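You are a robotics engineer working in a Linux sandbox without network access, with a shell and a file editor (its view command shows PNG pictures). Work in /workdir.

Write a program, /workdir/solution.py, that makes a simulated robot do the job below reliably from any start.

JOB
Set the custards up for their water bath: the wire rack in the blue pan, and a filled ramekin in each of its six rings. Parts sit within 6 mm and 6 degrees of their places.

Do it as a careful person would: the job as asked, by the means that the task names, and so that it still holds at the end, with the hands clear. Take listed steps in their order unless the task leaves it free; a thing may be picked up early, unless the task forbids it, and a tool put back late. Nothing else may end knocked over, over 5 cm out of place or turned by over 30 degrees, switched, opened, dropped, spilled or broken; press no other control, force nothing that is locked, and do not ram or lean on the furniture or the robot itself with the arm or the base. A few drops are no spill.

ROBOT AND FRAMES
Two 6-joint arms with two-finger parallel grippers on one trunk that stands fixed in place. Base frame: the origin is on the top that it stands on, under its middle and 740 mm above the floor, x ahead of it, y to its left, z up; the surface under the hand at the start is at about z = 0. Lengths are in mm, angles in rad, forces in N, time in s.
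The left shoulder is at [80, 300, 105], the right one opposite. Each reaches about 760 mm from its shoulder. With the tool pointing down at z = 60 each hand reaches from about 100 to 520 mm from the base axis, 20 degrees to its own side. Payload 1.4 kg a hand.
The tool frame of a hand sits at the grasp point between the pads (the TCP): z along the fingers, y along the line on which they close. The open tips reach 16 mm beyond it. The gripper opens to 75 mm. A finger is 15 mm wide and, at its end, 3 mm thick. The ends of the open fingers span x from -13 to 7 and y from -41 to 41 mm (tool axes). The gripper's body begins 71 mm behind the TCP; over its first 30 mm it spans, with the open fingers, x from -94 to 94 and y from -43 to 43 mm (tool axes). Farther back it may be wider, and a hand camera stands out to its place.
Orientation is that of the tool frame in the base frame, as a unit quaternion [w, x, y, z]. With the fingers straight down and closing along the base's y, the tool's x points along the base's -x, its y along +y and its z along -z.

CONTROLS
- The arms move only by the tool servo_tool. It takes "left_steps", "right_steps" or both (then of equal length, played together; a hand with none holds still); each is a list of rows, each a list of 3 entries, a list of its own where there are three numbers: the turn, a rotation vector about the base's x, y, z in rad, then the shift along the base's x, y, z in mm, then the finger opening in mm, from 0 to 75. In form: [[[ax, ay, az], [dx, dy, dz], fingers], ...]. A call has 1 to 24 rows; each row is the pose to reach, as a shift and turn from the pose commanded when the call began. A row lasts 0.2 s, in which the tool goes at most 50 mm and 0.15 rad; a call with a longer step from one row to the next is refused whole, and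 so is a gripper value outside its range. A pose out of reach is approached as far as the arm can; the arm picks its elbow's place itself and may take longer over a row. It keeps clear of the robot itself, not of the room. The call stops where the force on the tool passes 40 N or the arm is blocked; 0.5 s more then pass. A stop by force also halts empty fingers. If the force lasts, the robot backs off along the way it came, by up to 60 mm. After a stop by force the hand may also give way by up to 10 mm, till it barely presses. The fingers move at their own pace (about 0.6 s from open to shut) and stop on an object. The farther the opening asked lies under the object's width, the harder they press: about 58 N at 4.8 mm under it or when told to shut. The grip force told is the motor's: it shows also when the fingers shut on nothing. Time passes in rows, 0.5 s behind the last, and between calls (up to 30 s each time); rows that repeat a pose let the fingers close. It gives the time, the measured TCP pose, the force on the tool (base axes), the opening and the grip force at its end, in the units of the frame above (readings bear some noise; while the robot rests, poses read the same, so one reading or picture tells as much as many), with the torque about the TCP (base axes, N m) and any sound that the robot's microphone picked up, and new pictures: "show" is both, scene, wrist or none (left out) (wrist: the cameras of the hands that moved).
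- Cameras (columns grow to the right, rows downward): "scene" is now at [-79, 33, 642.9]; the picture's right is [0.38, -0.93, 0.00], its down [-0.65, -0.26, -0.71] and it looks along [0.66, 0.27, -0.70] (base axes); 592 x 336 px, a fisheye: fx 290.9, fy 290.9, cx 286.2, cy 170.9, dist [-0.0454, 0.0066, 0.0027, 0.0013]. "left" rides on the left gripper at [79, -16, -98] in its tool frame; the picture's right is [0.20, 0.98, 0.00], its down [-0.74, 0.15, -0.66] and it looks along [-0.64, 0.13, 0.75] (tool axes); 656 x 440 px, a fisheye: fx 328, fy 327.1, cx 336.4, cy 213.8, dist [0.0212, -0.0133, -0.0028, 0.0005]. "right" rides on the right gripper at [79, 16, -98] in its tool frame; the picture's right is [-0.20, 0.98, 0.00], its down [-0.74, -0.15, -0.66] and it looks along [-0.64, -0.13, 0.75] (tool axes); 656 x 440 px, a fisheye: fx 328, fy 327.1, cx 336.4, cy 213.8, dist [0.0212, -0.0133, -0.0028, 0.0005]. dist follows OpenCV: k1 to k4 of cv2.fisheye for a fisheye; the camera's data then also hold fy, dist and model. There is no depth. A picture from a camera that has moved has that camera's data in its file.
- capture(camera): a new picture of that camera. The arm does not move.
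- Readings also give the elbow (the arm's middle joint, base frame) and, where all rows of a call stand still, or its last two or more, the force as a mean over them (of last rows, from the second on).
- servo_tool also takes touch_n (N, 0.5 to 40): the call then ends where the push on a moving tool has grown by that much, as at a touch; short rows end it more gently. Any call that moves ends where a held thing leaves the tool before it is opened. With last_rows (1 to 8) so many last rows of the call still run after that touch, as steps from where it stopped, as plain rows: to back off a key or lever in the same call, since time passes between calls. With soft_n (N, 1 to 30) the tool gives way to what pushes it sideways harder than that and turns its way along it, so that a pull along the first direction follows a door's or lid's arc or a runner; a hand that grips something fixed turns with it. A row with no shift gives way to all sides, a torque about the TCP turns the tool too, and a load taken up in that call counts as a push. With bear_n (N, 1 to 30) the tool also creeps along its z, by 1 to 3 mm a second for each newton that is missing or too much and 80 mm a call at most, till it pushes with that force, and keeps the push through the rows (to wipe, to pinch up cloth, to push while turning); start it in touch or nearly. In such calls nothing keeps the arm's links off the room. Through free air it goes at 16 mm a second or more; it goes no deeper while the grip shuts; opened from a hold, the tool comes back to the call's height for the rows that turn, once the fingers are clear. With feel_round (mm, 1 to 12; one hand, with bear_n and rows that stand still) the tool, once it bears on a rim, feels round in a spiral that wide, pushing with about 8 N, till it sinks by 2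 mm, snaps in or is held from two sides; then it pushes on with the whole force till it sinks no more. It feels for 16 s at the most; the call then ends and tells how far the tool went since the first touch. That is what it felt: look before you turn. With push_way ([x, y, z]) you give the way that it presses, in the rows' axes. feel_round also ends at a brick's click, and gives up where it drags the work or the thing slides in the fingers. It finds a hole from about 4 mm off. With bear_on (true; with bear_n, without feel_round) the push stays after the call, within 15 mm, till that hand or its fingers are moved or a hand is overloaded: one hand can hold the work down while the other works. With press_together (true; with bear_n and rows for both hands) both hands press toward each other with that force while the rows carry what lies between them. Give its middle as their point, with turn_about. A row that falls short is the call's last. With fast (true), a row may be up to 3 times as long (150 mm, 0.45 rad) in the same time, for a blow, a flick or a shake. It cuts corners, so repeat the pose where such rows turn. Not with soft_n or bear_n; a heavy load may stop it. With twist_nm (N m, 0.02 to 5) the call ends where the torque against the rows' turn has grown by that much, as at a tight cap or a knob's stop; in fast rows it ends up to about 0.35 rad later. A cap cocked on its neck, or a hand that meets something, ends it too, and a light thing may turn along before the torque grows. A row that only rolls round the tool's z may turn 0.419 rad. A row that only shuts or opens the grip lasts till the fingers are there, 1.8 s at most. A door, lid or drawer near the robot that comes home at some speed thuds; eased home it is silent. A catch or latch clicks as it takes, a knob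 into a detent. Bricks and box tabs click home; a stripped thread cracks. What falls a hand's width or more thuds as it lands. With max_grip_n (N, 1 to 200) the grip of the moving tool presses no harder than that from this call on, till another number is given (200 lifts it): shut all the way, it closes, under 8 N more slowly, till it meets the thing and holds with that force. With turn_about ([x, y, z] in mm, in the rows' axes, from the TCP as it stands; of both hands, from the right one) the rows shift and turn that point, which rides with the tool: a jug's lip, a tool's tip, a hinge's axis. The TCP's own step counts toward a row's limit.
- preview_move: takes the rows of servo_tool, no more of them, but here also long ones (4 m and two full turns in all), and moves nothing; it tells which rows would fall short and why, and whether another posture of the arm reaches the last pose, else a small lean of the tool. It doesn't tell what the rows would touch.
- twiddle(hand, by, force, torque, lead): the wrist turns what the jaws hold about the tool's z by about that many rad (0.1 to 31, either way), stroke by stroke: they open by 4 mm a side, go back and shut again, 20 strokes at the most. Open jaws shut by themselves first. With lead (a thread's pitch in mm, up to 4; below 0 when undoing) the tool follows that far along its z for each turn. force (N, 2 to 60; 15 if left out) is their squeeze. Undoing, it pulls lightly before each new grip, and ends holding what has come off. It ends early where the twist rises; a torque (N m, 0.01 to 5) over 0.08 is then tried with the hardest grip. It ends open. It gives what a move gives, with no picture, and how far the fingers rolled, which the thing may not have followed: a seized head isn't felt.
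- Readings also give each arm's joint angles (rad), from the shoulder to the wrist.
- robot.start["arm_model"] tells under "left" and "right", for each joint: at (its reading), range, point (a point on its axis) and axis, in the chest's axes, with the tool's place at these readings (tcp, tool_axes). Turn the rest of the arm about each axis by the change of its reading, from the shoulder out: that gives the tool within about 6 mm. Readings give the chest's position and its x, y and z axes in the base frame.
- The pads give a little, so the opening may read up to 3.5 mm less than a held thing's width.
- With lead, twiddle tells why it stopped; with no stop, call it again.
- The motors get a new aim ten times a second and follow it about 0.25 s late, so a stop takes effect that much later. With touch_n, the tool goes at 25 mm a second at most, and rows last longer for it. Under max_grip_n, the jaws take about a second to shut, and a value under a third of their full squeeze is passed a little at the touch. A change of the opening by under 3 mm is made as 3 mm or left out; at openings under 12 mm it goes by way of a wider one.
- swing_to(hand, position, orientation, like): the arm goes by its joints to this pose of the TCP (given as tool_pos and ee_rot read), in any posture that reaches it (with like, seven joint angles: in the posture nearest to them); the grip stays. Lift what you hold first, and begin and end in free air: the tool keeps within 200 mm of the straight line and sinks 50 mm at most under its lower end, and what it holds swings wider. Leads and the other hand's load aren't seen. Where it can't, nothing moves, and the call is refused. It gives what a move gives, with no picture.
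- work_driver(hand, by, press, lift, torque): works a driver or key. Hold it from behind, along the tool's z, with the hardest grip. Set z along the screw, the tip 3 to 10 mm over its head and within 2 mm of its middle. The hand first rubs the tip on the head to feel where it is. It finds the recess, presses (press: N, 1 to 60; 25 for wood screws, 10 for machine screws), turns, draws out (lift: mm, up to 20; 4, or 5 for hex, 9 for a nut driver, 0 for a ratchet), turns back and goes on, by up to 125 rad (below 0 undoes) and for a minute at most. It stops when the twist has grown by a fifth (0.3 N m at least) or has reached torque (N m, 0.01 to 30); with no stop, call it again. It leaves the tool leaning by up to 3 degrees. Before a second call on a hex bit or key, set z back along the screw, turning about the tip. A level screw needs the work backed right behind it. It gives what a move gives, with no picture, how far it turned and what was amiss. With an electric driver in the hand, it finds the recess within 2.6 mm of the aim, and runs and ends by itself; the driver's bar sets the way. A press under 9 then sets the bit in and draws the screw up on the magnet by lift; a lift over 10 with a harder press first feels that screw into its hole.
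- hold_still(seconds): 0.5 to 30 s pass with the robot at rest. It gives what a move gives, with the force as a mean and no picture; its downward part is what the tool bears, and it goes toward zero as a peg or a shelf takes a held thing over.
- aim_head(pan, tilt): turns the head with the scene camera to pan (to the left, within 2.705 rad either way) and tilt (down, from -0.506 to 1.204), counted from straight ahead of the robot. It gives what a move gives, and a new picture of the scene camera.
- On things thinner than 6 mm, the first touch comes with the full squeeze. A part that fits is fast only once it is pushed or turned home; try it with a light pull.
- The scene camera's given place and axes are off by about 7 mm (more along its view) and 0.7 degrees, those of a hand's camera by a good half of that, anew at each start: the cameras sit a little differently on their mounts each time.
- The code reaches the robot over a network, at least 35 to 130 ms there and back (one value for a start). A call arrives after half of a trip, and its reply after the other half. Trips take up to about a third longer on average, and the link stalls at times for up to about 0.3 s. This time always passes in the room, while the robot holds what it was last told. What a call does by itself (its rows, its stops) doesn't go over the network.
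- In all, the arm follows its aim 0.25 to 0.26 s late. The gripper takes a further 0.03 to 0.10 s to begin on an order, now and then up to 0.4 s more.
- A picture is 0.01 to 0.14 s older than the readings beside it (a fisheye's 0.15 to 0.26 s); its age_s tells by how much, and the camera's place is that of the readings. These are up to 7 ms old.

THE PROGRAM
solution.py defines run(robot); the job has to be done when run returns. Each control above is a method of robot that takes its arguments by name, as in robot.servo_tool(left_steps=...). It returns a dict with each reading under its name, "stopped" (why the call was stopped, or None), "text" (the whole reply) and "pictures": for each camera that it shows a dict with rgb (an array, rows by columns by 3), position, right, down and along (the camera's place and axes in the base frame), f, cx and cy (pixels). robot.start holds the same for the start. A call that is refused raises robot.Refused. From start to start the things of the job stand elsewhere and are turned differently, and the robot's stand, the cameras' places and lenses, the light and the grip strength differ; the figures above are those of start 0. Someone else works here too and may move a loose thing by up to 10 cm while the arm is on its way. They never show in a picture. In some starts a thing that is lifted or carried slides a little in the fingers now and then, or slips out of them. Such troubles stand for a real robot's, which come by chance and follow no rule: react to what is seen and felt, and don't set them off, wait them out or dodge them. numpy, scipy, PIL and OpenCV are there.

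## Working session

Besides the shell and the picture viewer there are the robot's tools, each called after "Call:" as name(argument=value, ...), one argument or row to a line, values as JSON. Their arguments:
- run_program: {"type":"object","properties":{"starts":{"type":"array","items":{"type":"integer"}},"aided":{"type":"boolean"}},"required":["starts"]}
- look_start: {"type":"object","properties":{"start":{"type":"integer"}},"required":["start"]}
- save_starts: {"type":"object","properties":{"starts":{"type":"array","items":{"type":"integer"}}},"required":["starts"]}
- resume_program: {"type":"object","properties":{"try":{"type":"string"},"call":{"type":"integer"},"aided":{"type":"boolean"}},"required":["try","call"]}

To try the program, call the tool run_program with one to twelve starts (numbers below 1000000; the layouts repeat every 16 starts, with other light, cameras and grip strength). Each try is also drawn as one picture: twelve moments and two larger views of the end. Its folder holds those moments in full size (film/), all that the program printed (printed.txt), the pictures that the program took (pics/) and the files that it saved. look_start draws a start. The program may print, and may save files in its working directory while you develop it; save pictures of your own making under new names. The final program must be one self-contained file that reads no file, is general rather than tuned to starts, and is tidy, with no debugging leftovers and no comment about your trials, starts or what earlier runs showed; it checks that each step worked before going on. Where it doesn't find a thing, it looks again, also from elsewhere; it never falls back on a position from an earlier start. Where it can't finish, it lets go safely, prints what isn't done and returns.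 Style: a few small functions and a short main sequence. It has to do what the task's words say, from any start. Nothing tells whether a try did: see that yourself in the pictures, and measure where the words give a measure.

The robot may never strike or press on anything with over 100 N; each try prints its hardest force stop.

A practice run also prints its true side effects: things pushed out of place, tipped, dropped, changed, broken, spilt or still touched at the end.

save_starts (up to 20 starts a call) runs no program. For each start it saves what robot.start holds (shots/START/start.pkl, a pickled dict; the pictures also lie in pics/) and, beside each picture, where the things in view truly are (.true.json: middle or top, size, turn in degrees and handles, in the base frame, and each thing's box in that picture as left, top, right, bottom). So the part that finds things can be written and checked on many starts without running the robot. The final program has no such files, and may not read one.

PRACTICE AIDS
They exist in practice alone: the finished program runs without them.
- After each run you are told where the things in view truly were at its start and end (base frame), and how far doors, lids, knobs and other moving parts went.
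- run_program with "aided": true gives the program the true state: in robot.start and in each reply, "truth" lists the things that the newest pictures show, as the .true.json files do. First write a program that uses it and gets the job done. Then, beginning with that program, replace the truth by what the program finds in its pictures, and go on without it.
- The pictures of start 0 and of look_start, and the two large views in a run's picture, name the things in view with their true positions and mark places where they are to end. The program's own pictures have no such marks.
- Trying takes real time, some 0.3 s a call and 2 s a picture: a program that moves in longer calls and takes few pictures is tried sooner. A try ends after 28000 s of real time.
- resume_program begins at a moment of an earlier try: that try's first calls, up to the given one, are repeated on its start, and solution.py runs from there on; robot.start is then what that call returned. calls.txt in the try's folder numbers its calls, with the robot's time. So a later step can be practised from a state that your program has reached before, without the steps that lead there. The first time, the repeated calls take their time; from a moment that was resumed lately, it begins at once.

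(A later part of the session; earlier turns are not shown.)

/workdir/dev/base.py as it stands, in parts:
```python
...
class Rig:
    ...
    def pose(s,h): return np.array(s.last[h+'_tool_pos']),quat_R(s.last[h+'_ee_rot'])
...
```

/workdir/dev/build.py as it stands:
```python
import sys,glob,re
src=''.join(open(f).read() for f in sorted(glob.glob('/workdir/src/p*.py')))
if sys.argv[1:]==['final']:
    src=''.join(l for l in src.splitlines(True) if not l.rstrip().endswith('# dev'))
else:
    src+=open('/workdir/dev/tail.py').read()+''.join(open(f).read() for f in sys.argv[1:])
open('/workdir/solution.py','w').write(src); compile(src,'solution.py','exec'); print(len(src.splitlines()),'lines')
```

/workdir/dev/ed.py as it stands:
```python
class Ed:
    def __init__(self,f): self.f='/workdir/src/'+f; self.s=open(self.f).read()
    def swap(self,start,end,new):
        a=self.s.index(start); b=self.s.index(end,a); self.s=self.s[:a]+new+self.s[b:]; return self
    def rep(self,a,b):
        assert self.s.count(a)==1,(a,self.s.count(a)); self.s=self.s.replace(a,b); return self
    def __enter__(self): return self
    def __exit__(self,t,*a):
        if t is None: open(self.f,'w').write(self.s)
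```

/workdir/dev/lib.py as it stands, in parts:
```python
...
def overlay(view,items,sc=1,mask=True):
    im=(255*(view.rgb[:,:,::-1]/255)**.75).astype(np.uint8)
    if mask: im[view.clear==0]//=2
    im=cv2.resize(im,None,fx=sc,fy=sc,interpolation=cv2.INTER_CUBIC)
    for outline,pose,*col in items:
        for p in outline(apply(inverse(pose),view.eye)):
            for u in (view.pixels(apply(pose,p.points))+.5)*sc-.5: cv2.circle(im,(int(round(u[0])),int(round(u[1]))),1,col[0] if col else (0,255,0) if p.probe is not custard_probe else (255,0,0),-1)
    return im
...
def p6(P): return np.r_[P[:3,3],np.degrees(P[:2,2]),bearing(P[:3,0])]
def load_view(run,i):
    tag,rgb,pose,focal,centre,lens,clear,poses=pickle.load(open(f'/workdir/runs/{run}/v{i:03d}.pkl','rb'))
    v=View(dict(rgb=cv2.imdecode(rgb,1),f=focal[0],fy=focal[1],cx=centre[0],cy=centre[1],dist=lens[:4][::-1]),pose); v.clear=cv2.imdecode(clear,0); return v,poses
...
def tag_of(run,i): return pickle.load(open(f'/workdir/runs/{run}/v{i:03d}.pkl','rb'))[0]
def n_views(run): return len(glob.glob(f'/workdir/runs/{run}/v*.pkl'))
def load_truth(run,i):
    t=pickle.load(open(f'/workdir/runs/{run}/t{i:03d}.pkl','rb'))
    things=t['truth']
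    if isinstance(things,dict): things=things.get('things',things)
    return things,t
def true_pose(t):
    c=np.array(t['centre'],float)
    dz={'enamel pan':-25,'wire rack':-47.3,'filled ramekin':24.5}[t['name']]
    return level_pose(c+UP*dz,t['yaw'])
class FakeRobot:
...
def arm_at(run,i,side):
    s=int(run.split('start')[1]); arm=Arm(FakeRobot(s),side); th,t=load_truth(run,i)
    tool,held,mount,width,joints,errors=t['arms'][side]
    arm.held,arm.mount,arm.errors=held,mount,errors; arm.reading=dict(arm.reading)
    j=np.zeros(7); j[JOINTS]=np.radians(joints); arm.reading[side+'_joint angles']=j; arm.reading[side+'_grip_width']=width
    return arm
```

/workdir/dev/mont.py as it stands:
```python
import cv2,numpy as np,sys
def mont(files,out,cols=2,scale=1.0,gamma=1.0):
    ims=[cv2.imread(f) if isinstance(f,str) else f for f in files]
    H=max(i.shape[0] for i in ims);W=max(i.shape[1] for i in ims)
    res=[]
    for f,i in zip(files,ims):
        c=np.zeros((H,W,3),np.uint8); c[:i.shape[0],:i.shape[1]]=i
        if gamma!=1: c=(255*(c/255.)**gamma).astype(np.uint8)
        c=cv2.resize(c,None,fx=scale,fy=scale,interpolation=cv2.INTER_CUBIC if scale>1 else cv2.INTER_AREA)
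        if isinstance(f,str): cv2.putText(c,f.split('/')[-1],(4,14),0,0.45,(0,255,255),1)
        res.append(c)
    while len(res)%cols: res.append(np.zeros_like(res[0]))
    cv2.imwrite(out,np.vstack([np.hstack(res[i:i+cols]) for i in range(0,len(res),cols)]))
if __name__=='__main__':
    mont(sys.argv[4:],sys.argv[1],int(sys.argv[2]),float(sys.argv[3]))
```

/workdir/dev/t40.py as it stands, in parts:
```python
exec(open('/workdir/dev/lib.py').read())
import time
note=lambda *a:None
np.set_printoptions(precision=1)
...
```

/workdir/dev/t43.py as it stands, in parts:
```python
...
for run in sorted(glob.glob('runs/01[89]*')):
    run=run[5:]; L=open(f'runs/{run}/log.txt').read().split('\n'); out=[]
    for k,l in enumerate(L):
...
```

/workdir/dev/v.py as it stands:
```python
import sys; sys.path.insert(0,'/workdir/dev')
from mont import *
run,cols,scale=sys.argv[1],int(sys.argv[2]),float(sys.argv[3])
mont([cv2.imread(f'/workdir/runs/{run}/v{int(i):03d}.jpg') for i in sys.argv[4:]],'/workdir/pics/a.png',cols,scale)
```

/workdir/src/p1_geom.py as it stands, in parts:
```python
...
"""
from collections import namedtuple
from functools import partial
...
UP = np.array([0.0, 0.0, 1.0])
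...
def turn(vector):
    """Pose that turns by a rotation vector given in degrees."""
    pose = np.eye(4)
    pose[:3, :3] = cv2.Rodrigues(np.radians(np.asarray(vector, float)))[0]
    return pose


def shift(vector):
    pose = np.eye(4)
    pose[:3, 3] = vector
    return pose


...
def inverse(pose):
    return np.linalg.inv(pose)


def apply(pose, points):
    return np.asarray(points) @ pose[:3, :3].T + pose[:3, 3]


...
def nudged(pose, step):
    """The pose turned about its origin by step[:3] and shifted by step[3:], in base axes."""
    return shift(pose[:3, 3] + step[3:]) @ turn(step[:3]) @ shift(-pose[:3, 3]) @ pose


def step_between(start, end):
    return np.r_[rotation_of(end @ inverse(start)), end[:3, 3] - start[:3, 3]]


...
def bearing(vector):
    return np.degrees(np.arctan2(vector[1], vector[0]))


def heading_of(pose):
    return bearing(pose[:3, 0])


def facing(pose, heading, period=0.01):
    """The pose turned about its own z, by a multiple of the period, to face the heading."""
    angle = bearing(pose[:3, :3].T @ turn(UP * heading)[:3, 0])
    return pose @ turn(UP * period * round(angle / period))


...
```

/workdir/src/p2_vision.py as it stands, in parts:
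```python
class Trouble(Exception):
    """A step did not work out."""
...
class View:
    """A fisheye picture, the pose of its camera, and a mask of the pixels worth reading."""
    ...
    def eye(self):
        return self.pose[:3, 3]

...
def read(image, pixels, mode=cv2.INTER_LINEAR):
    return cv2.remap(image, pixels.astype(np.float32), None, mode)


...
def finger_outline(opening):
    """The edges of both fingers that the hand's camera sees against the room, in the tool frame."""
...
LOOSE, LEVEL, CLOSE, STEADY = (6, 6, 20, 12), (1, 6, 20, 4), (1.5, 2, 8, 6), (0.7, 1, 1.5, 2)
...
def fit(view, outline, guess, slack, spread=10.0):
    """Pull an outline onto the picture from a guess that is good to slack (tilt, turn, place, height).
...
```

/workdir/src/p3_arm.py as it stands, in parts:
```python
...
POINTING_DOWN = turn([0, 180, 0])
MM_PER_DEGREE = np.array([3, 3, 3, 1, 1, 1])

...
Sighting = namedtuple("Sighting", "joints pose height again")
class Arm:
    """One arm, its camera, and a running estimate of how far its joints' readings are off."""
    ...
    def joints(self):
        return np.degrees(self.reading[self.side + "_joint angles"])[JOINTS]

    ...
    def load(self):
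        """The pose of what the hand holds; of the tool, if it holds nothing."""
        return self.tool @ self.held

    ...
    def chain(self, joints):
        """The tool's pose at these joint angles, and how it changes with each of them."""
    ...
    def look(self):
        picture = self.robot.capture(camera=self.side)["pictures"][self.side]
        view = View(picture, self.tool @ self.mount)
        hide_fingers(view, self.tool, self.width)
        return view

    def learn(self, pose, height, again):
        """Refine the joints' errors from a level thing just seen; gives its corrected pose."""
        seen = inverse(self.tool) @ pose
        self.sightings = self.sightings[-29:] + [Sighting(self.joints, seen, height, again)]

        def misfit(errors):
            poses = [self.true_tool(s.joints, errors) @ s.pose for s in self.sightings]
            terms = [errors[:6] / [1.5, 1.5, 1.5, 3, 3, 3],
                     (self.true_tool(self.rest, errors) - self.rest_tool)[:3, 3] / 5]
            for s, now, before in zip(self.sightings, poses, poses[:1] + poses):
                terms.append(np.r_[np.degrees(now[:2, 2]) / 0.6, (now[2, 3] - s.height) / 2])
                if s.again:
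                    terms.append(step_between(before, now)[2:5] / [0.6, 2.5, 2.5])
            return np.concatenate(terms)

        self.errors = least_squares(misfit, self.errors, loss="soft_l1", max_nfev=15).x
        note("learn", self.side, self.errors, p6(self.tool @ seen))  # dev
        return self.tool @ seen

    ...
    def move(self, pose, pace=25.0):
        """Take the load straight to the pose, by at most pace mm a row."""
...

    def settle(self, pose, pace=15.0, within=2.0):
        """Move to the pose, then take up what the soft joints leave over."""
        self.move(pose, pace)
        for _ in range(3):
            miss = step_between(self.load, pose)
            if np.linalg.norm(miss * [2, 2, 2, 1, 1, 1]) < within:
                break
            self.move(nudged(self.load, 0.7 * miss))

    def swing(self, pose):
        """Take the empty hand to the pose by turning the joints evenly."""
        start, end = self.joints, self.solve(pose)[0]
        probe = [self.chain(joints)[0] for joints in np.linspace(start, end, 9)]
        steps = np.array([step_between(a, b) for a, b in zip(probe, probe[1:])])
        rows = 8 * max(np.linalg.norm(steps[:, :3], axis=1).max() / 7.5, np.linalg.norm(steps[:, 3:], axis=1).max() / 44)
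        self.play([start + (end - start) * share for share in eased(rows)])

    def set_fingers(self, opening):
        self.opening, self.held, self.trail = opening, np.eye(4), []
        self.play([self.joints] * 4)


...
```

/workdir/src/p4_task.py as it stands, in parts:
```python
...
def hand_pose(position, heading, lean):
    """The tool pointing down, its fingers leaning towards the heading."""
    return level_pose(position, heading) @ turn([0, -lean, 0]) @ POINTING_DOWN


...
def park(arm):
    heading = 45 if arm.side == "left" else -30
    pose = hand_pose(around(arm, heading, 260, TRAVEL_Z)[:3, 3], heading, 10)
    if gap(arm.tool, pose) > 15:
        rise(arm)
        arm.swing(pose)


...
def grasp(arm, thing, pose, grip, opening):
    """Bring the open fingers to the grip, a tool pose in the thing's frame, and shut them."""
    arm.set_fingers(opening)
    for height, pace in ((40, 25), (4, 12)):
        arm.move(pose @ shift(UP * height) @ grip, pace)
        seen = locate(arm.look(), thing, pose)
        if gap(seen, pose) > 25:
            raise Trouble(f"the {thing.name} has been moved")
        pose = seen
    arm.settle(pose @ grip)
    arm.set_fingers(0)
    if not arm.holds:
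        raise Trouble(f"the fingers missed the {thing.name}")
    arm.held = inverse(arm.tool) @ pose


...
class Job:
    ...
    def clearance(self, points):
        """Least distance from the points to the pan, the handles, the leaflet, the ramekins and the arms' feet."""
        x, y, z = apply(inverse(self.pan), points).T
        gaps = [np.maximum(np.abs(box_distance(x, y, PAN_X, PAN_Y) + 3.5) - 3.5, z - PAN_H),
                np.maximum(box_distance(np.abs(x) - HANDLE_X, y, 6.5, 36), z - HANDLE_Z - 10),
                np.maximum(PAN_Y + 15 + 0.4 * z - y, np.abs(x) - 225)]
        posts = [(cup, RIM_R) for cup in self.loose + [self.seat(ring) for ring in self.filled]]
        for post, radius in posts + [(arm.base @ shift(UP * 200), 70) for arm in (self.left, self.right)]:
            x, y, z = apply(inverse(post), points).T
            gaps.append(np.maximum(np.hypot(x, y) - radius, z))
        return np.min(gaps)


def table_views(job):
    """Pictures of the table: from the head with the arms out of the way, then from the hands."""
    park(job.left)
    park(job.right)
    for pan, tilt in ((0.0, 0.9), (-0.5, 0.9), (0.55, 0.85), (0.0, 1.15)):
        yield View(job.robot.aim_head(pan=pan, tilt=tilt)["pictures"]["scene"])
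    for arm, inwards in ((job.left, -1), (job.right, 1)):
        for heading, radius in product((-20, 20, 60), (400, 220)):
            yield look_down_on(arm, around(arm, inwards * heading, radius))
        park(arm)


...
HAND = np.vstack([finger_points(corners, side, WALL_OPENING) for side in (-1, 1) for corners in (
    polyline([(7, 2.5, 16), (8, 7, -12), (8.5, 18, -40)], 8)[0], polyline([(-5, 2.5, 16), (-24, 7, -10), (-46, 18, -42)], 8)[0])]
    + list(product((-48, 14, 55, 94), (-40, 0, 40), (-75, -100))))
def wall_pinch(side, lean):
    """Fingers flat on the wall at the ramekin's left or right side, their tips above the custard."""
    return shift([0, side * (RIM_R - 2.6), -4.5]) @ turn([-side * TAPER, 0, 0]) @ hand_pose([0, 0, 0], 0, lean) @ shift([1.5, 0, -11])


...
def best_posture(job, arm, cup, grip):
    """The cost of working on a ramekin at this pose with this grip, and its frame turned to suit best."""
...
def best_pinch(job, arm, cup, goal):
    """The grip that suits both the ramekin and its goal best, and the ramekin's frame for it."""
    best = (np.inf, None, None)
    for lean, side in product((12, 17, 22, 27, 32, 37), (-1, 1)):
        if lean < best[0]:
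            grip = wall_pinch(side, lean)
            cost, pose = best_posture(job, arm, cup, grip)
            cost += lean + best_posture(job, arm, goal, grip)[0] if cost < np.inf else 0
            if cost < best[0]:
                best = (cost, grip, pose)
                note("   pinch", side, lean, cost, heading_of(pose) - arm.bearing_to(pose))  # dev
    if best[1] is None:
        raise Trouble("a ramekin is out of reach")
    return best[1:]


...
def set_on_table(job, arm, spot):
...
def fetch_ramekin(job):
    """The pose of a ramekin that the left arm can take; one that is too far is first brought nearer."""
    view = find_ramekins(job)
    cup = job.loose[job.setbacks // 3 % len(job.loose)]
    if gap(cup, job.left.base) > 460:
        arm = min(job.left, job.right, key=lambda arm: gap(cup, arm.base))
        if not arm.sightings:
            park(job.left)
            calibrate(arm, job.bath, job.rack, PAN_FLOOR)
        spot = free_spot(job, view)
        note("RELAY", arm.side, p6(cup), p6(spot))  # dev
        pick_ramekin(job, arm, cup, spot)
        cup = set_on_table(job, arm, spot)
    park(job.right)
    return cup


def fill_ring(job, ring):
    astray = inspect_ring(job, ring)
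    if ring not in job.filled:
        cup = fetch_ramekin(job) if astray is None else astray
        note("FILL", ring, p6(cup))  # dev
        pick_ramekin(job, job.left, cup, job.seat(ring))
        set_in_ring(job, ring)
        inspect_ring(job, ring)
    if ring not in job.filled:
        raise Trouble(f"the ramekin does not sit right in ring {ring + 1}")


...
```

View /workdir/runs/020_start9/film.png

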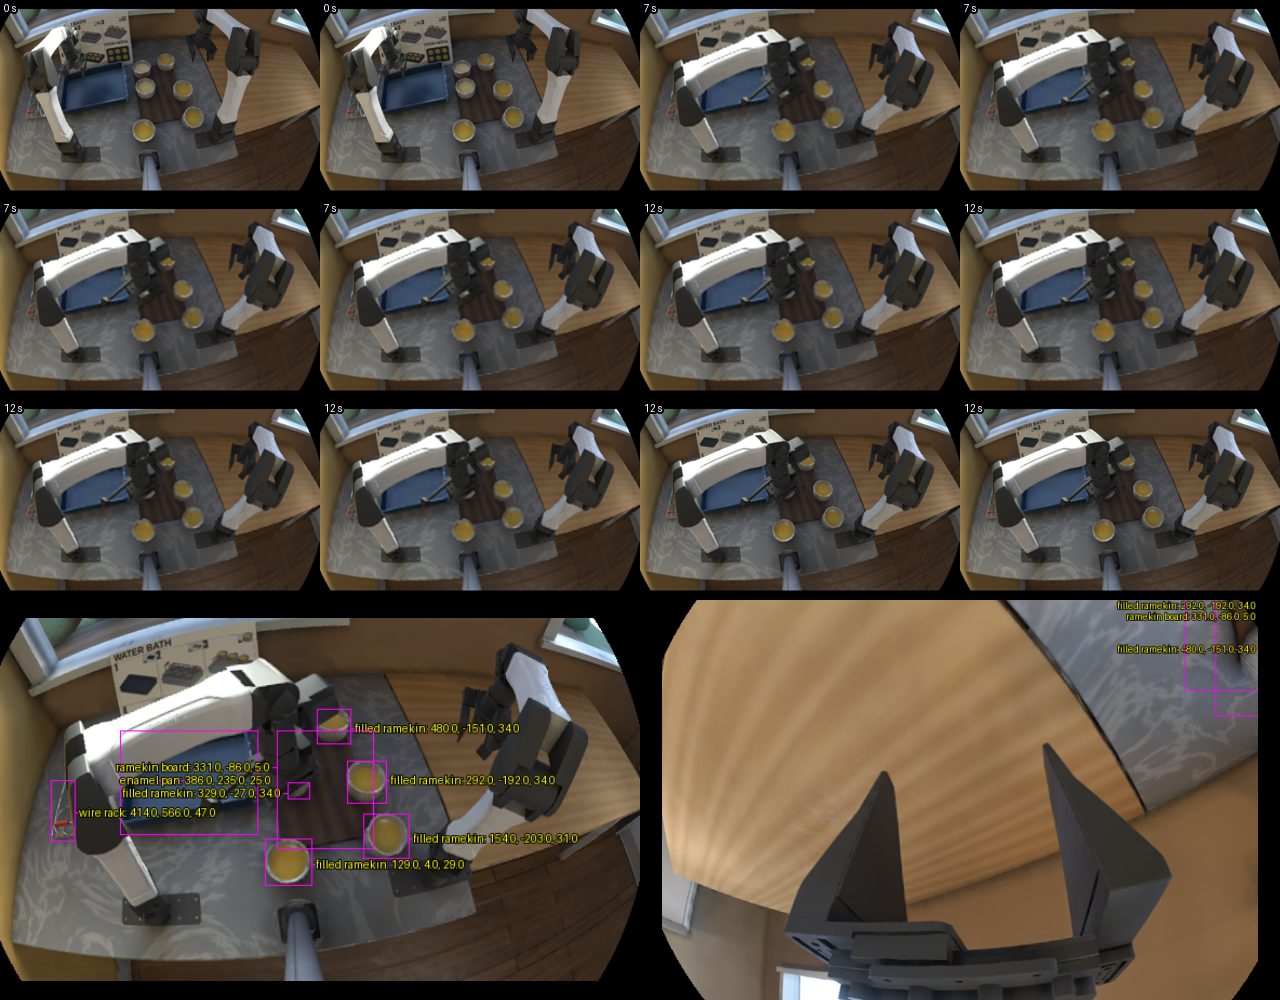

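```bash
cd /workdir && cat > dev/t44.py <<'E'
exec(open('/workdir/dev/lib.py').read())
out=pickle.load(open('runs/020_start9/body.pkl','rb'))
np.set_printoptions(precision=0)
rows=[]
for P,hit,t in out:
    p=apply(P,HAND); d=np.hypot(p[:,0],p[:,1]); k=d.argmin()
    rows.append((round(d[k]),hit,int(P[2,3]),int(p[k,2]),round(bearing(-P[:3,0]))))
print(sorted(rows))
for P in (hand_pose([80.6,-8.2,86.2],-77,12),hand_pose([73,11,79],-77,12)):
  for s in (-1,1):
    g=wall_pinch(s,12); Q=shift(P[:3,3])@turn(UP*-77)@shift(-g[:3,3])@g
    p=apply(Q,HAND); d=np.hypot(p[:,0],p[:,1]); print(s,d.min(),p[d.argmin()])
E
python3 dev/t44.py; sed -n '180,200p' runs/019_start1/log.txt | cut -c1-260; python3 dev/v.py 019_start1 2 1 45 46
```

```text
[(2, True, 45, 123, -19), (6, True, 45, 106, -27), (8, True, 45, 131, -24), (9, True, 45, 84, -154), (9, True, 120, 159, -154), (10, True, 45, 98, -21), (11, False, 120, 227, -114), (11, True, 45, 152, -114), (12, False, 120, 153, -74), (12, True, 45, 78, -74), (12, True, 45, 106, -33), (12, True, 120, 181, -33), (14, False, 120, 198, -73), (14, True, 45, 123, -73), (16, False, 120, 173, -25), (16, True, 45, 98, -25), (16, True, 45, 123, -23), (17, True, 45, 92, -150), (17, True, 45, 152, -110), (17, True, 120, 167, -150), (18, False, 120, 214, -34), (18, True, 45, 139, -34), (19, False, 45, 106, -73), (19, False, 120, 181, -73), (19, True, 45, 115, -70), (19, True, 45, 131, -30), (19, True, 120, 206, -30), (20, True, 45, 106, -30), (21, False, 45, 139, -113), (21, False, 120, 214, -113), (22, False, 120, 203, -75), (22, True, 45, 128, -75), (23, False, 45, 123, -15), (23, True, 45, 98, -28), (23, True, 120, 173, -28), (25, False, 45, 123, -21), (26, False, 45, 123, -70), (29, False, 45, 115, -67), (29, True, 45, 92, -155), (29, True, 120, 167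, -155), (31, False, 120, 167, -147), (31, True, 45, 92, -147), (32, False, 45, 152, -107), (34, False, 45, 123, -30), (36, False, 45, 152, -153), (36, False, 120, 227, -153), (37, False, 45, 128, -70), (40, False, 120, 173, -33), (40, True, 45, 92, -115), (40, True, 45, 98, -33), (40, True, 120, 167, -115), (41, False, 120, 227, -35), (41, True, 45, 152, -35), (43, False, 45, 115, -30), (43, False, 120, 167, -110), (43, True, 45, 92, -110), (44, False, 45, 128, -144), (45, False, 45, 98, -113), (45, False, 120, 173, -113), (48, False, 120, 167, -150), (48, True, 45, 92, -150), (50, False, 45, 128, -106), (64, False, 45, 92, -146), (76, False, 45, 128, -156), (76, False, 120, 203, -156), (81, False, 45, 128, -76), (81, False, 45, 128, -36), (81, False, 120, 203, -76), (81, False, 120, 203, -36), (86, False, 45, 115, -153), (86, False, 120, 190, -153), (91, False, 45, 92, -116), (91, False, 120, 167, -116)]
-1 29.76962790986835 [ 26.  15. 177.]
1 43.09847419500829 [ 41.  13. 160.]
-1 36.31566035178001 [ 22.  29. 146.]
1 46.34530162393808 [ 34.  32. 153.]
   cup? 0.96 127 [500.4 -66.4  52.6  -0.4   0.5   0. ]
   cup? 0.96 126 [447.6 332.8  52.6   0.5   0.8  -0. ]
  snap 43 cups
    . r t 176.7 n 22 at [324.9 141.  151.2] miss [ 0.3 -0.1 -0.9 -2.1 -2.1  1.2] F [-3.3, -4.5, -1.8] w 75.1  
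  snap 44 rack
rack 0.88 336 [360.1 236.1  17.7   2.3  -4.5 -90.7] d [ 0.1 -0.   0.   0.  -0.   0. ]
learn right [ 0.   0.5  0.4  1.8  4.3 -0.9  8.9 13.2  1. ] [382.8 224.7   3.6   0.1  -0.1 -91.6]
    . r t 180.9 n 8 at [382.3 130.  148.8] miss [ 1.3 -0.6  1.   2.7  8.3 -0.8] F [3.3, 5.5, 0.8] w 75.1  
  snap 45 rack
rack 0.85 342 [395.2 237.   25.1  -1.4  -1.9 -91.9] d [-0.  0. -0.  0. -0.  0.]
learn right [  0.    0.7   0.    4.6   0.2 -11.   17.9   9.   -1.8] [373.3 223.8  16.   -0.5  -0.1 -81.1]
    . r t 185.2 n 9 at [263.3 176.2 150.6] miss [-0.   1.3 -0.1 -1.6 -6.   0.5] F [3.6, 11.2, 3.7] w 75.1  
   search rack 0.54 225 -> 0.5 196
  snap 46 rack
rack 0.54 225 [355.9 184.3 -32.1   6.9   8.7 -84. ] d [-2.1 -1.   0.3  0.4 -2.8 -5.3]
SETBACK 168.3 cannot see the rack
    . l t 190.5 n 14 at [388.4 321.1 155.3] miss [ -0.1  -1.7  21.7 -22.5  91.3   5.5] F [-2.1, 0.4, -2.9] w 21.8  ['left hand out of reach, approached as far as the arm can: row 10 (row 10: the arm would meet the other arm; short by 26.0 mm and 0.105 rad)']
  snap 47 rack
rack 0.86 308 [372.  217.5   2.9   0.2   0.1 -89.4] d [-0.1  0.1 -0.  -0.2  0.3 -0.2]
  snap 48 seated
RING 1 0.34 61 [-5.4 -2.6  6.2] 0.42
```

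View /workdir/pics/a.png

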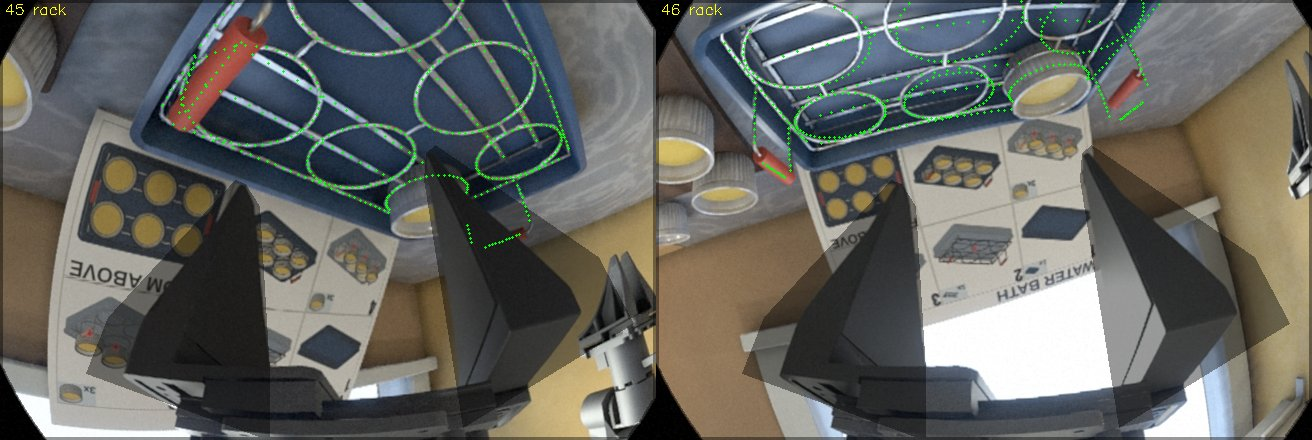

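```bash
cd /workdir && cat > dev/t45.py <<'E'
exec(open('/workdir/dev/lib.py').read())
note=lambda *a:None
np.set_printoptions(precision=1)
for run in sorted(glob.glob('runs/01[89]*')):
    run=run[5:]; print('==',run); n=0; E=[];U=[]
    for i in range(n_views(run)):
        th,t=load_truth(run,i)
        if t['camera']!='right': continue
        tag=tag_of(run,i); v,ps=load_view(run,i); arm=arm_at(run,i,'right')
        raw=arm.chain(arm.joints)[0]@inverse(arm.tool)
        if tag=='rack':
            T=facing([true_pose(x) for x in th if x['name']=='wire rack'][0],heading_of(ps[0]),180)
            tool=T@inverse(ps[0])@arm.tool
            if run!='018_start2': print('  rack',i,'j',arm.joints.round(),'tool true-raw',step_between(arm.chain(arm.joints)[0],tool))
        elif tag=='ramekin':
            c=[x for x in th if x['name']=='filled ramekin']
            x=min(c,key=lambda x:np.linalg.norm(np.array(x['centre'])-ps[0][:3,3]))
            if x['tilt']==0 and x['centre'][2]<40:
                for L,P in ((E,ps[0]),(U,raw@ps[0])): L.append(np.r_[np.degrees(P[:2,2]),apply(P,-UP*24.5)-x['centre']])
    if E: print('  err',arm.errors,'cups cal',np.mean(E,0),'raw',np.mean(U,0),'sd',np.std(U,0))
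E
OMP_NUM_THREADS=1 python3 dev/t45.py
```

```text
== 018_start0
  rack 56 j [ 55.  55.  17.  81.  74. -28.] tool true-raw [-2.2  0.3 -0.2  1.5 -5.2 -4.9]
  rack 57 j [52. 41. 46. 61. 89.  0.] tool true-raw [-2.1  0.7  0.2 -1.6 -2.6 -5. ]
  rack 58 j [ 69.  50.  29.  73. 114.  41.] tool true-raw [-2.  -0.1 -0.   2.4 -4.  -5.8]
  err [ 0.  -0.4  0.2  2.1  0.8 -0.   9.8  2.5 -4.4] cups cal [ 1.2  0.8  0.8 -2.4 -3.1] raw [-0.4 -0.6  1.   1.7  1. ] sd [0.2 0.4 0.6 1.1 0.6]
== 018_start2
== 018_start3
  rack 56 j [ 57.  45.  38.  71.  75. -28.] tool true-raw [-0.7  0.7  1.2 -0.2 -3.3 -3. ]
  rack 57 j [54. 54. 20. 80. 90. -1.] tool true-raw [-0.7  1.1  1.5 -2.3 -1.7 -3.2]
  rack 58 j [ 72.  45.  39.  70. 115.  42.] tool true-raw [-1.6  1.3  1.3 -0.5 -2.7 -7.5]
  err [-0.  -0.   0.3  1.1 -1.3 -1.4  5.5 -2.6 -1.9] cups cal [ 0.1  0.4 -0.5 -2.4 -4.3] raw [-1.3  0.9  2.7 -0.5 -1.7] sd [1.5 0.7 0.8 1.1 0.7]
== 018_start5
  rack 62 j [ 55.  45.  39.  65.  72. -28.] tool true-raw [ 0.1 -1.   0.2 -1.2  1.5  0.6]
  rack 63 j [53. 53. 24. 74. 89. -0.] tool true-raw [ 0.  -1.1  0.4 -3.6  2.9  2. ]
  rack 64 j [57. 52. 25. 74. 86. -5.] tool true-raw [ 0.1 -1.1  0.1 -1.6  1.9  0.6]
  err [ 0.  -0.3 -0.2 -0.1  0.8 -0.1 -1.   2.5 -2.9] cups cal [-1.1 -0.5  2.8 -2.  -2.6] raw [-0.2 -1.   0.6 -2.4 -2.2] sd [1.4 1.  0.7 0.6 0.6]
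== 018_start6
  rack 54 j [ 63.  54.  20.  80.  74. -28.] tool true-raw [ -1.8   2.    1.2   4.  -10.8  -7.2]
  rack 55 j [62. 43. 41. 63. 91.  0.] tool true-raw [-2.1  2.3  1.9  0.9 -9.2 -8.6]
  rack 56 j [66. 42. 42. 63. 89. -4.] tool true-raw [ -2.3   2.    1.5   3.6 -10.1  -9.3]
  err [ 0.   0.2  0.4  2.2 -1.4 -0.6 10.9 -3.6 -1.2] cups cal [ 0.7  1.2 -0.1 -2.1 -3.6] raw [-2.4  1.1  4.5  3.6  0.5] sd [0.3 0.5 1.1 2.4 1.4]
== 018_start7
  rack 43 j [ 61.  44.  38.  76.  77. -28.] tool true-raw [ -2.9   1.4  -4.8   0.4 -10.1  -3.9]
  rack 44 j [57. 49. 28. 80. 90.  0.] tool true-raw [-1.9  1.5 -4.7 -1.  -6.  -3.8]
  rack 45 j [ 71.  52.  23.  85. 105.  37.] tool true-raw [-1.1  0.4 -4.7  3.7 -6.5 -5. ]
  err [-0.  -0.2  0.1  2.5  1.4  4.1 10.6  1.1 -3.3] cups cal [ 0.8  0.3  0.9 -1.4 -2.3] raw [-1.9 -1.   1.1  1.1  0.6] sd [0.2 0.6 1.5 2.  0.7]
== 019_start1
  rack 44 j [ 56.  45.  38.  71.  75. -28.] tool true-raw [-4.5 -2.3  1.6  9.8 -8.5 -8.4]
  rack 45 j [53. 54. 20. 77. 85.  0.] tool true-raw [ -6.6  -0.5   1.8   1.2 -15.9 -25.8]
  rack 46 j [ 73.  40.  45.  65. 114.  54.] tool true-raw [-2.8 -9.2  3.5  9.6  0.2  4.7]
  err [  0.    0.7   0.    4.6   0.2 -11.   17.9   9.   -1.8] cups cal [ 2.4 -0.4 -5.4 -1.4 -2.3] raw [-0.9 -3.2  1.3  6.8  5.2] sd [0.8 0.7 2.3 3.2 1.4]
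== 019_start10
  rack 122 j [ 56.  43.  43.  63.  71. -28.] tool true-raw [-0.5 -0.8 -1.4 -2.3 -0.1 -1.4]
  rack 123 j [55. 48. 33. 69. 89.  0.] tool true-raw [-0.4 -1.1 -1.1 -5.5  2.9 -0.6]
  rack 124 j [58. 47. 35. 69. 85. -6.] tool true-raw [-0.5 -1.  -1.5 -2.9  1.4 -1.1]
  err [ 0.  -0.2 -0.1  0.1  1.6  0.8  0.1  4.1 -2.8] cups cal [ 0.2  0.4  1.7 -0.4 -3.1] raw [ 0.8 -0.9 -0.9  0.4 -0.1] sd [0.2 0.  0.1 0.  0.1]
== 019_start2
  rack 76 j [ 56.  40.  47.  62.  72. -28.] tool true-raw [ -3.6   3.2  -3.8   3.7 -15.1  -7.3]
  rack 77 j [57. 41. 45. 60. 91. -0.] tool true-raw [ -2.4   2.8  -3.8   4.  -12.9  -9. ]
  rack 78 j [ 74.  55.  20.  77. 114.  39.] tool true-raw [ -2.    1.   -3.4   8.4 -12.9  -9.8]
  err [-0.   0.7  0.1  2.8  0.8  3.1 11.7 -0.   1.9] cups cal [ 0.7  0.5  0.3 -0.6 -1.7] raw [-2.7 -0.9  0.7  5.4  3.1] sd [0.3 0.1 2.2 1.9 1.5]
== 019_start4
  rack 63 j [ 54.  39.  49.  61.  71. -29.] tool true-raw [ 1.2 -3.2  0.9 -3.7  6.2  2.9]
  rack 64 j [51. 46. 37. 69. 88.  0.] tool true-raw [ 0.7 -3.   1.3 -6.4  7.9  3.5]
  rack 65 j [ 68.  55.  20.  81. 112.  41.] tool true-raw [ 0.8 -2.6  1.1 -7.8 10.5  1.5]
  err [-0.  -0.5 -0.3 -1.4  1.2 -1.8 -7.   4.8 -5.7] cups cal [ 1.2  1.4  1.2 -1.5 -3.4] raw [ 3.9  0.7 -3.  -3.7 -1.2] sd [0.3 0.2 1.5 2.3 1.9]
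== 019_start8
  rack 124 j [ 56.  53.  23.  78.  74. -29.] tool true-raw [ 1.2 -1.2  0.6 -3.2  3.4  4.1]
  rack 125 j [53. 43. 43. 66. 89. -1.] tool true-raw [ 1.3 -1.   1.1 -5.4  6.   2.7]
  rack 126 j [ 70.  51.  28.  76. 114.  41.] tool true-raw [ 1.4 -0.2  1.  -5.4  5.8  0.3]
  err [-0.  -0.6 -0.3 -0.6 -0.6 -0.9 -3.6 -0.9 -5.2] cups cal [ 0.9  0.6  0.9 -3.  -2.9] raw [ 2.1  1.5  0.4 -5.4 -2.8] sd [0.3 0.3 1.2 0.9 2. ]
== 019_start9
  rack 86 j [ 54.  43.  42.  64.  71. -28.] tool true-raw [ 1.7 -1.9  0.3 -7.9  7.8  2. ]
  rack 87 j [52. 50. 30. 73. 89. -0.] tool true-raw [ 2.1 -2.   0.7 -9.3 10.1 -0. ]
  rack 88 j [56. 49. 30. 73. 86. -6.] tool true-raw [ 1.9 -1.8  0.2 -8.2  8.4 -1.1]
  err [-0.  -0.3 -0.7 -1.5  0.6  0.2 -8.7  1.5 -8.3] cups cal [ 0.6  0.9  2.  -2.7 -5.2] raw [ 3.1  1.3 -0.9 -6.3 -2.5] sd [0.9 0.1 2.7 2.8 0.8]
```

```bash
cd /workdir && cat > dev/t46.py <<'E'
exec(open('/workdir/dev/lib.py').read())
np.set_printoptions(precision=1)
run='019_start1'; ims=[]
for i in (44,45):
    v,(P,)=load_view(run,i); arm=arm_at(run,i,'right'); o=partial(bath_outline,{0})
    f=fit(v,o,P,LOOSE,3); pan=fit(v,pan_outline,f.pose@shift(UP*-3.5),LOOSE,8)
    fing=fit(v,lambda e:finger_outline(arm.width),arm.tool,(0.3,.3,15,15),4)
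    print(i,f.match,p6(f.pose),pan.match,p6(pan.pose),'mount',arm.mount[:3,3])
    ims.append(overlay(v,[(o,f.pose),(pan_outline,pan.pose,(0,0,255)),(lambda e:finger_outline(arm.width),arm.tool,(0,255,255))],1.4,False))
mont(ims,'pics/a.png',2,1)
E
python3 dev/t46.py; grep -n " 1[78][0-9]\.[0-9]" runs/019_start1/calls.txt | head -12 | cut -c1-200
```

```text
44 0.87675714 [360.1 236.1  17.7   2.3  -4.5 -90.7] 1.0 [361.7 236.3  14.6   2.1  -4.2 -91.2] mount [ 76.3  15.8 -92.7]
45 0.84755546 [395.2 237.   25.1  -1.4  -1.9 -91.9] 0.9897802 [396.8 238.5  21.2  -2.   -1.7 -92.4] mount [ 76.3  15.8 -92.7]
104:104 176.7 s servo_tool
105:105 176.8 s capture
106:106 180.9 s servo_tool
107:107 181.0 s capture
108:108 185.2 s servo_tool
109:109 185.3 s capture
```

View /workdir/pics/a.png

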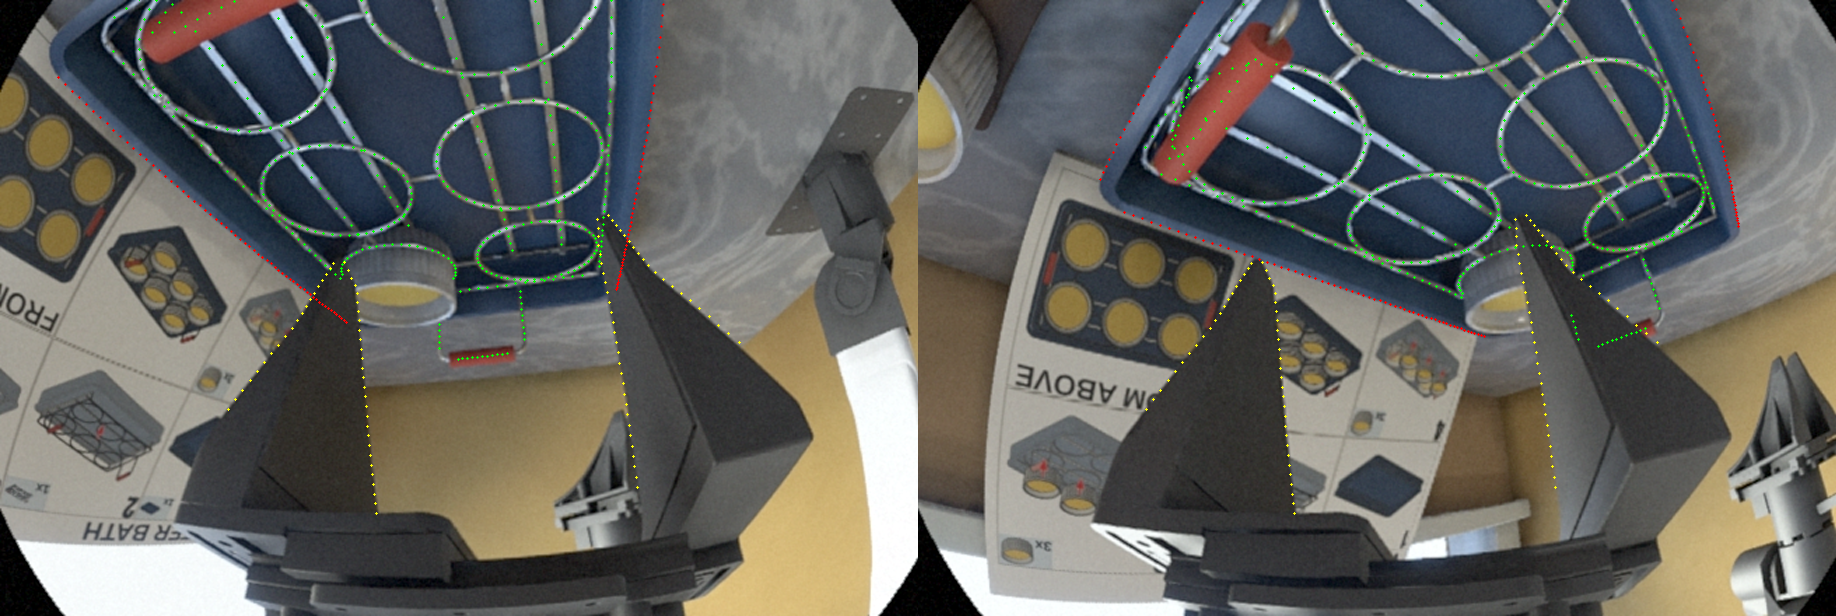

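```bash
cd /workdir && cat > /tmp/e5.py <<'E'
exec(open('/workdir/dev/ed.py').read())
with Ed('p1_geom.py') as e:
    e.rep('from collections import namedtuple','import time\nfrom collections import namedtuple')
with Ed('p3_arm.py') as e:
    e.rep('''        picture = self.robot.capture(camera=self.side)["pictures"][self.side]
        view = View(picture, self.tool @ self.mount)
''','''        time.sleep(PICTURE_AGE)
        before = self.tool  # dev
        self.reading = self.robot.capture(camera=self.side)
        if np.abs(step_between(before, self.tool)).max() > 0.5: note("CREPT", step_between(before, self.tool))  # dev
        view = View(self.reading["pictures"][self.side], self.tool @ self.mount)
''')
    e.rep('''MM_PER_DEGREE = ''','''PICTURE_AGE = 0.3   # s by which a picture may be older than the readings beside it
MM_PER_DEGREE = ''')
    e.rep('''terms.append(np.r_[np.degrees(now[:2, 2]) / 0.6, (now[2, 3] - s.height) / 2])''','''terms.append(np.arcsinh(np.r_[np.degrees(now[:2, 2]) / 0.6, (now[2, 3] - s.height) / 2]))''')
    e.rep('''terms.append(step_between(before, now)[2:5] / [0.6, 2.5, 2.5])''','''terms.append(np.arcsinh(step_between(before, now)[2:5] / [0.6, 2.5, 2.5]))''')
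    e.rep('loss="soft_l1", max_nfev=15','max_nfev=30')
    e.rep('self.sightings = self.sightings[-29:] + [Sighting(self.joints, seen, height, again)]','self.sightings.append(Sighting(self.joints, seen, height, again))')
with Ed('p4_task.py') as e:
    e.rep('''the ramekins and the arms' feet."""''','''the ramekins and the robot."""''')
    e.rep('''        for post, radius in posts + [(arm.base @ shift(UP * 200), 70) for arm in (self.left, self.right)]:
''','''        posts += [(foot @ shift(UP * 300), radius) for foot, radius in ((self.left.base, 70), (self.right.base, 70), (np.eye(4), 42))]
        for post, radius in posts:
''')
    e.rep('''    arm.settle(pose @ grip)
    arm.set_fingers(0)
''','''    if np.linalg.norm(arm.settle(pose @ grip)[3:]) > 6:
        raise Trouble(f"the hand cannot get at the {thing.name}")
    arm.set_fingers(0)
''')
    e.rep('''            cost += lean + best_posture(job, arm, goal, grip)[0] if cost < np.inf else 0
''','''            if cost < np.inf:
                cost += lean + best_posture(job, arm, goal, grip)[0] + (side == shunned) * 5 * job.setbacks
''')
    e.rep('''    best = (np.inf, None, None)
''','''    best, shunned = (np.inf, None, None), (-1) ** job.setbacks
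''')
    e.rep('''ramekin's frame for it."""''','''ramekin's frame for it.

    After a setback, the two sides of the ramekin are favoured by turns.
    """''')
    e.rep('''        if not arm.sightings:
            park(job.left)
            calibrate''','''        park(job.left)
        if not arm.sightings:
            calibrate''')
    e.rep('''        cup = set_on_table(job, arm, spot)
    park(job.right)
''','''        cup = set_on_table(job, arm, spot)
    park(job.right)
''')
    e.rep('''def fill_ring(job, ring):
''','''def fill_ring(job, ring):
    park(job.right)
''')
with Ed('p3_arm.py') as e:
    e.swap('    def settle','    def swing','''    def settle(self, pose, pace=15.0, within=2.0):
        """Move to the pose, then take up what the soft joints leave over; gives the step that is still missing."""
        self.move(pose, pace)
        for _ in range(3):
            miss = step_between(self.load, pose)
            if np.linalg.norm(miss * [2, 2, 2, 1, 1, 1]) < within:
                break
            self.move(nudged(self.load, 0.7 * miss))
        return step_between(self.load, pose)

''')
E
python3 /tmp/e5.py; cat > dev/t47.py <<'E'
exec(open('/workdir/dev/lib.py').read())
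note=lambda *a:None
np.set_printoptions(precision=1)
for run in sorted(glob.glob('runs/01[89]*')):
  run=run[5:]; L=open(f'runs/{run}/log.txt').read().split('\n')
  for side in ('left','right'):
    A=Arm(FakeRobot(int(run.split('start')[1])),side); n=0; old=None
    for k,l in enumerate(L):
        if l.startswith('learn '+side):
            i=int([x for x in L[:k] if x.startswith('  snap')][-1].split()[1]); v,(P,)=load_view(run,i); a=arm_at(run,i,side)
            A.reading=a.reading; seen=inverse(a.tool)@facing(P,-90 if P[1,3]<400 else 0,180)
            A.learn(A.tool@seen,3.5 if P[1,3]<400 else 0,n%3>0); n+=1; old=l[l.index('['):l.index(']')+1]
    if old: print(run,side,n,A.errors,old)
E
OMP_NUM_THREADS=1 python3 dev/t47.py; grep -h -B1 "w [0-9.]* *$" runs/019_start*/log.txt | head -0; python3 - <<'E'
import re,glob,numpy as np
# residual of the last settle before the fingers shut
r=[]
for f in glob.glob('/workdir/runs/01[89]*/log.txt'):
    L=open(f).read().split('\n')
    for k,l in enumerate(L):
        if l.startswith('ramekin') and L[k+1].startswith('    .'):
            j=k+1
            while L[j].startswith('    .') and re.search(r' w 2[78]\.',L[j]): j+=1
            if j>k+1 and re.search(r' w [0-9]\.',L[j]): r.append(j-k-1)
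print(np.bincount(r))
E
```

```text
018_start0 left 6 [ 0.  -0.9 -0.   1.  -2.4  1.2  4.5  7.8 -5.4] [ 0.  -1.  -0.   1.1 -2.4  1.2  4.9  7.8 -5.8]
018_start0 right 3 [ 0.  -0.2  0.2  2.   0.8 -0.   9.1  2.5 -3.2] [ 0.  -0.4  0.2  2.1  0.8 -0.   9.8  2.5 -4.4]
018_start2 left 6 [ 0.  -0.7 -0.   1.4 -0.8  0.7  6.   2.7 -3.5] [ 0.  -0.7 -0.   1.4 -0.8  0.7  6.2  2.7 -3.9]
018_start3 left 6 [-0.  -0.5  0.6  3.9 -0.8  1.9 18.8  3.8 -2.2] [-0.  -0.7  0.3  4.5 -0.8  2.  19.7  3.8 -4.8]
018_start3 right 3 [ 0.  -0.   0.2  1.1 -1.3 -1.4  5.4 -2.6 -1.6] [-0.  -0.   0.3  1.1 -1.3 -1.4  5.5 -2.6 -1.9]
018_start5 left 6 [ 0.  -0.1  0.1  1.8  0.7 -2.1  7.7 -3.6 -2.1] [ 0.  -0.1 -0.   1.8  0.7 -2.2  7.6 -3.6 -2.2]
018_start5 right 3 [ 0.  -0.3 -0.1 -0.2  0.9 -0.1 -1.1  2.5 -2.6] [ 0.  -0.3 -0.2 -0.1  0.8 -0.1 -1.   2.5 -2.9]
018_start6 left 6 [ 0.   0.4 -0.4  0.5  1.5 -4.6  0.6 -7.6  0.4] [ 0.   0.4 -0.4  0.6  1.4 -5.   0.6 -7.8  0.1]
018_start6 right 3 [ 0.   0.3  0.5  2.1 -1.3 -0.5 10.3 -3.6 -0.2] [ 0.   0.2  0.4  2.2 -1.4 -0.6 10.9 -3.6 -1.2]
018_start7 left 6 [-0.  -0.8 -0.1  0.2 -2.5 -1.3  0.8  6.3 -2.7] [-0.  -0.8 -0.1  0.2 -2.5 -1.3  1.   6.3 -2.9]
018_start7 right 3 [-0.  -0.1  0.2  2.3  1.3  3.6 10.2  1.  -2.3] [-0.  -0.2  0.1  2.5  1.4  4.1 10.6  1.1 -3.3]
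019_start1 left 6 [-0.  -0.3 -0.3  0.5 -1.  -1.6  1.1  1.8 -2.9] [-0.  -0.3 -0.3  0.6 -1.  -1.6  1.2  1.8 -3.1]
019_start1 right 2 [-0.   0.7  0.3  3.3  1.7 -6.9 14.4 10.7  2.6] [  0.    0.7   0.    4.6   0.2 -11.   17.9   9.   -1.8]
019_start10 left 6 [ 0.  -0.2  0.1  1.9  0.2  1.   8.6  0.3 -1.3] [ 0.  -0.2  0.   2.1  0.2  1.1  8.9  0.3 -2. ]
019_start10 right 3 [ 0.  -0.2 -0.1  0.   1.6  0.7 -0.1  4.1 -2.4] [ 0.  -0.2 -0.1  0.1  1.6  0.8  0.1  4.1 -2.8]
019_start2 left 6 [ 0.  -0.7 -0.   1.4 -0.7  0.6  6.3  2.6 -4.1] [ 0.  -0.8 -0.1  1.5 -0.8  0.6  6.6  2.6 -4.5]
019_start2 right 3 [-0.   0.7  0.2  2.6  0.7  3.  11.5 -0.1  2.5] [-0.   0.7  0.1  2.8  0.8  3.1 11.7 -0.   1.9]
019_start4 left 6 [ 0.  -0.7  0.3  2.5  0.3 -0.5 12.  -1.2 -3.4] [ 0.  -0.9  0.2  2.8  0.3 -0.5 12.6 -1.2 -4.6]
019_start4 right 3 [-0.  -0.5 -0.4 -1.4  1.2 -1.8 -7.2  4.8 -5.4] [-0.  -0.5 -0.3 -1.4  1.2 -1.8 -7.   4.8 -5.7]
019_start8 left 6 [ 0.  -0.3  0.1  2.2  1.6 -1.4  9.8 -5.6 -3.1] [ 0.  -0.4  0.   2.4  1.5 -1.5 10.1 -5.6 -3.8]
019_start8 right 3 [-0.  -0.5 -0.3 -0.7 -0.5 -0.9 -3.8 -0.9 -4.7] [-0.  -0.6 -0.3 -0.6 -0.6 -0.9 -3.6 -0.9 -5.2]
019_start9 left 6 [-0.   0.4  0.6  4.9  1.1 -0.5 22.8 -3.9  0.2] [-0.   0.1 -0.   5.8  1.1 -0.4 23.8 -3.8 -4. ]
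019_start9 right 3 [-0.  -0.2 -0.7 -1.6  0.6  0.1 -9.1  1.5 -7.3] [-0.  -0.3 -0.7 -1.5  0.6  0.2 -8.7  1.5 -8.3]
[ 0 96 14 10 17]
```

```bash
cd /workdir && python3 dev/build.py
```

```text
1230 lines
```

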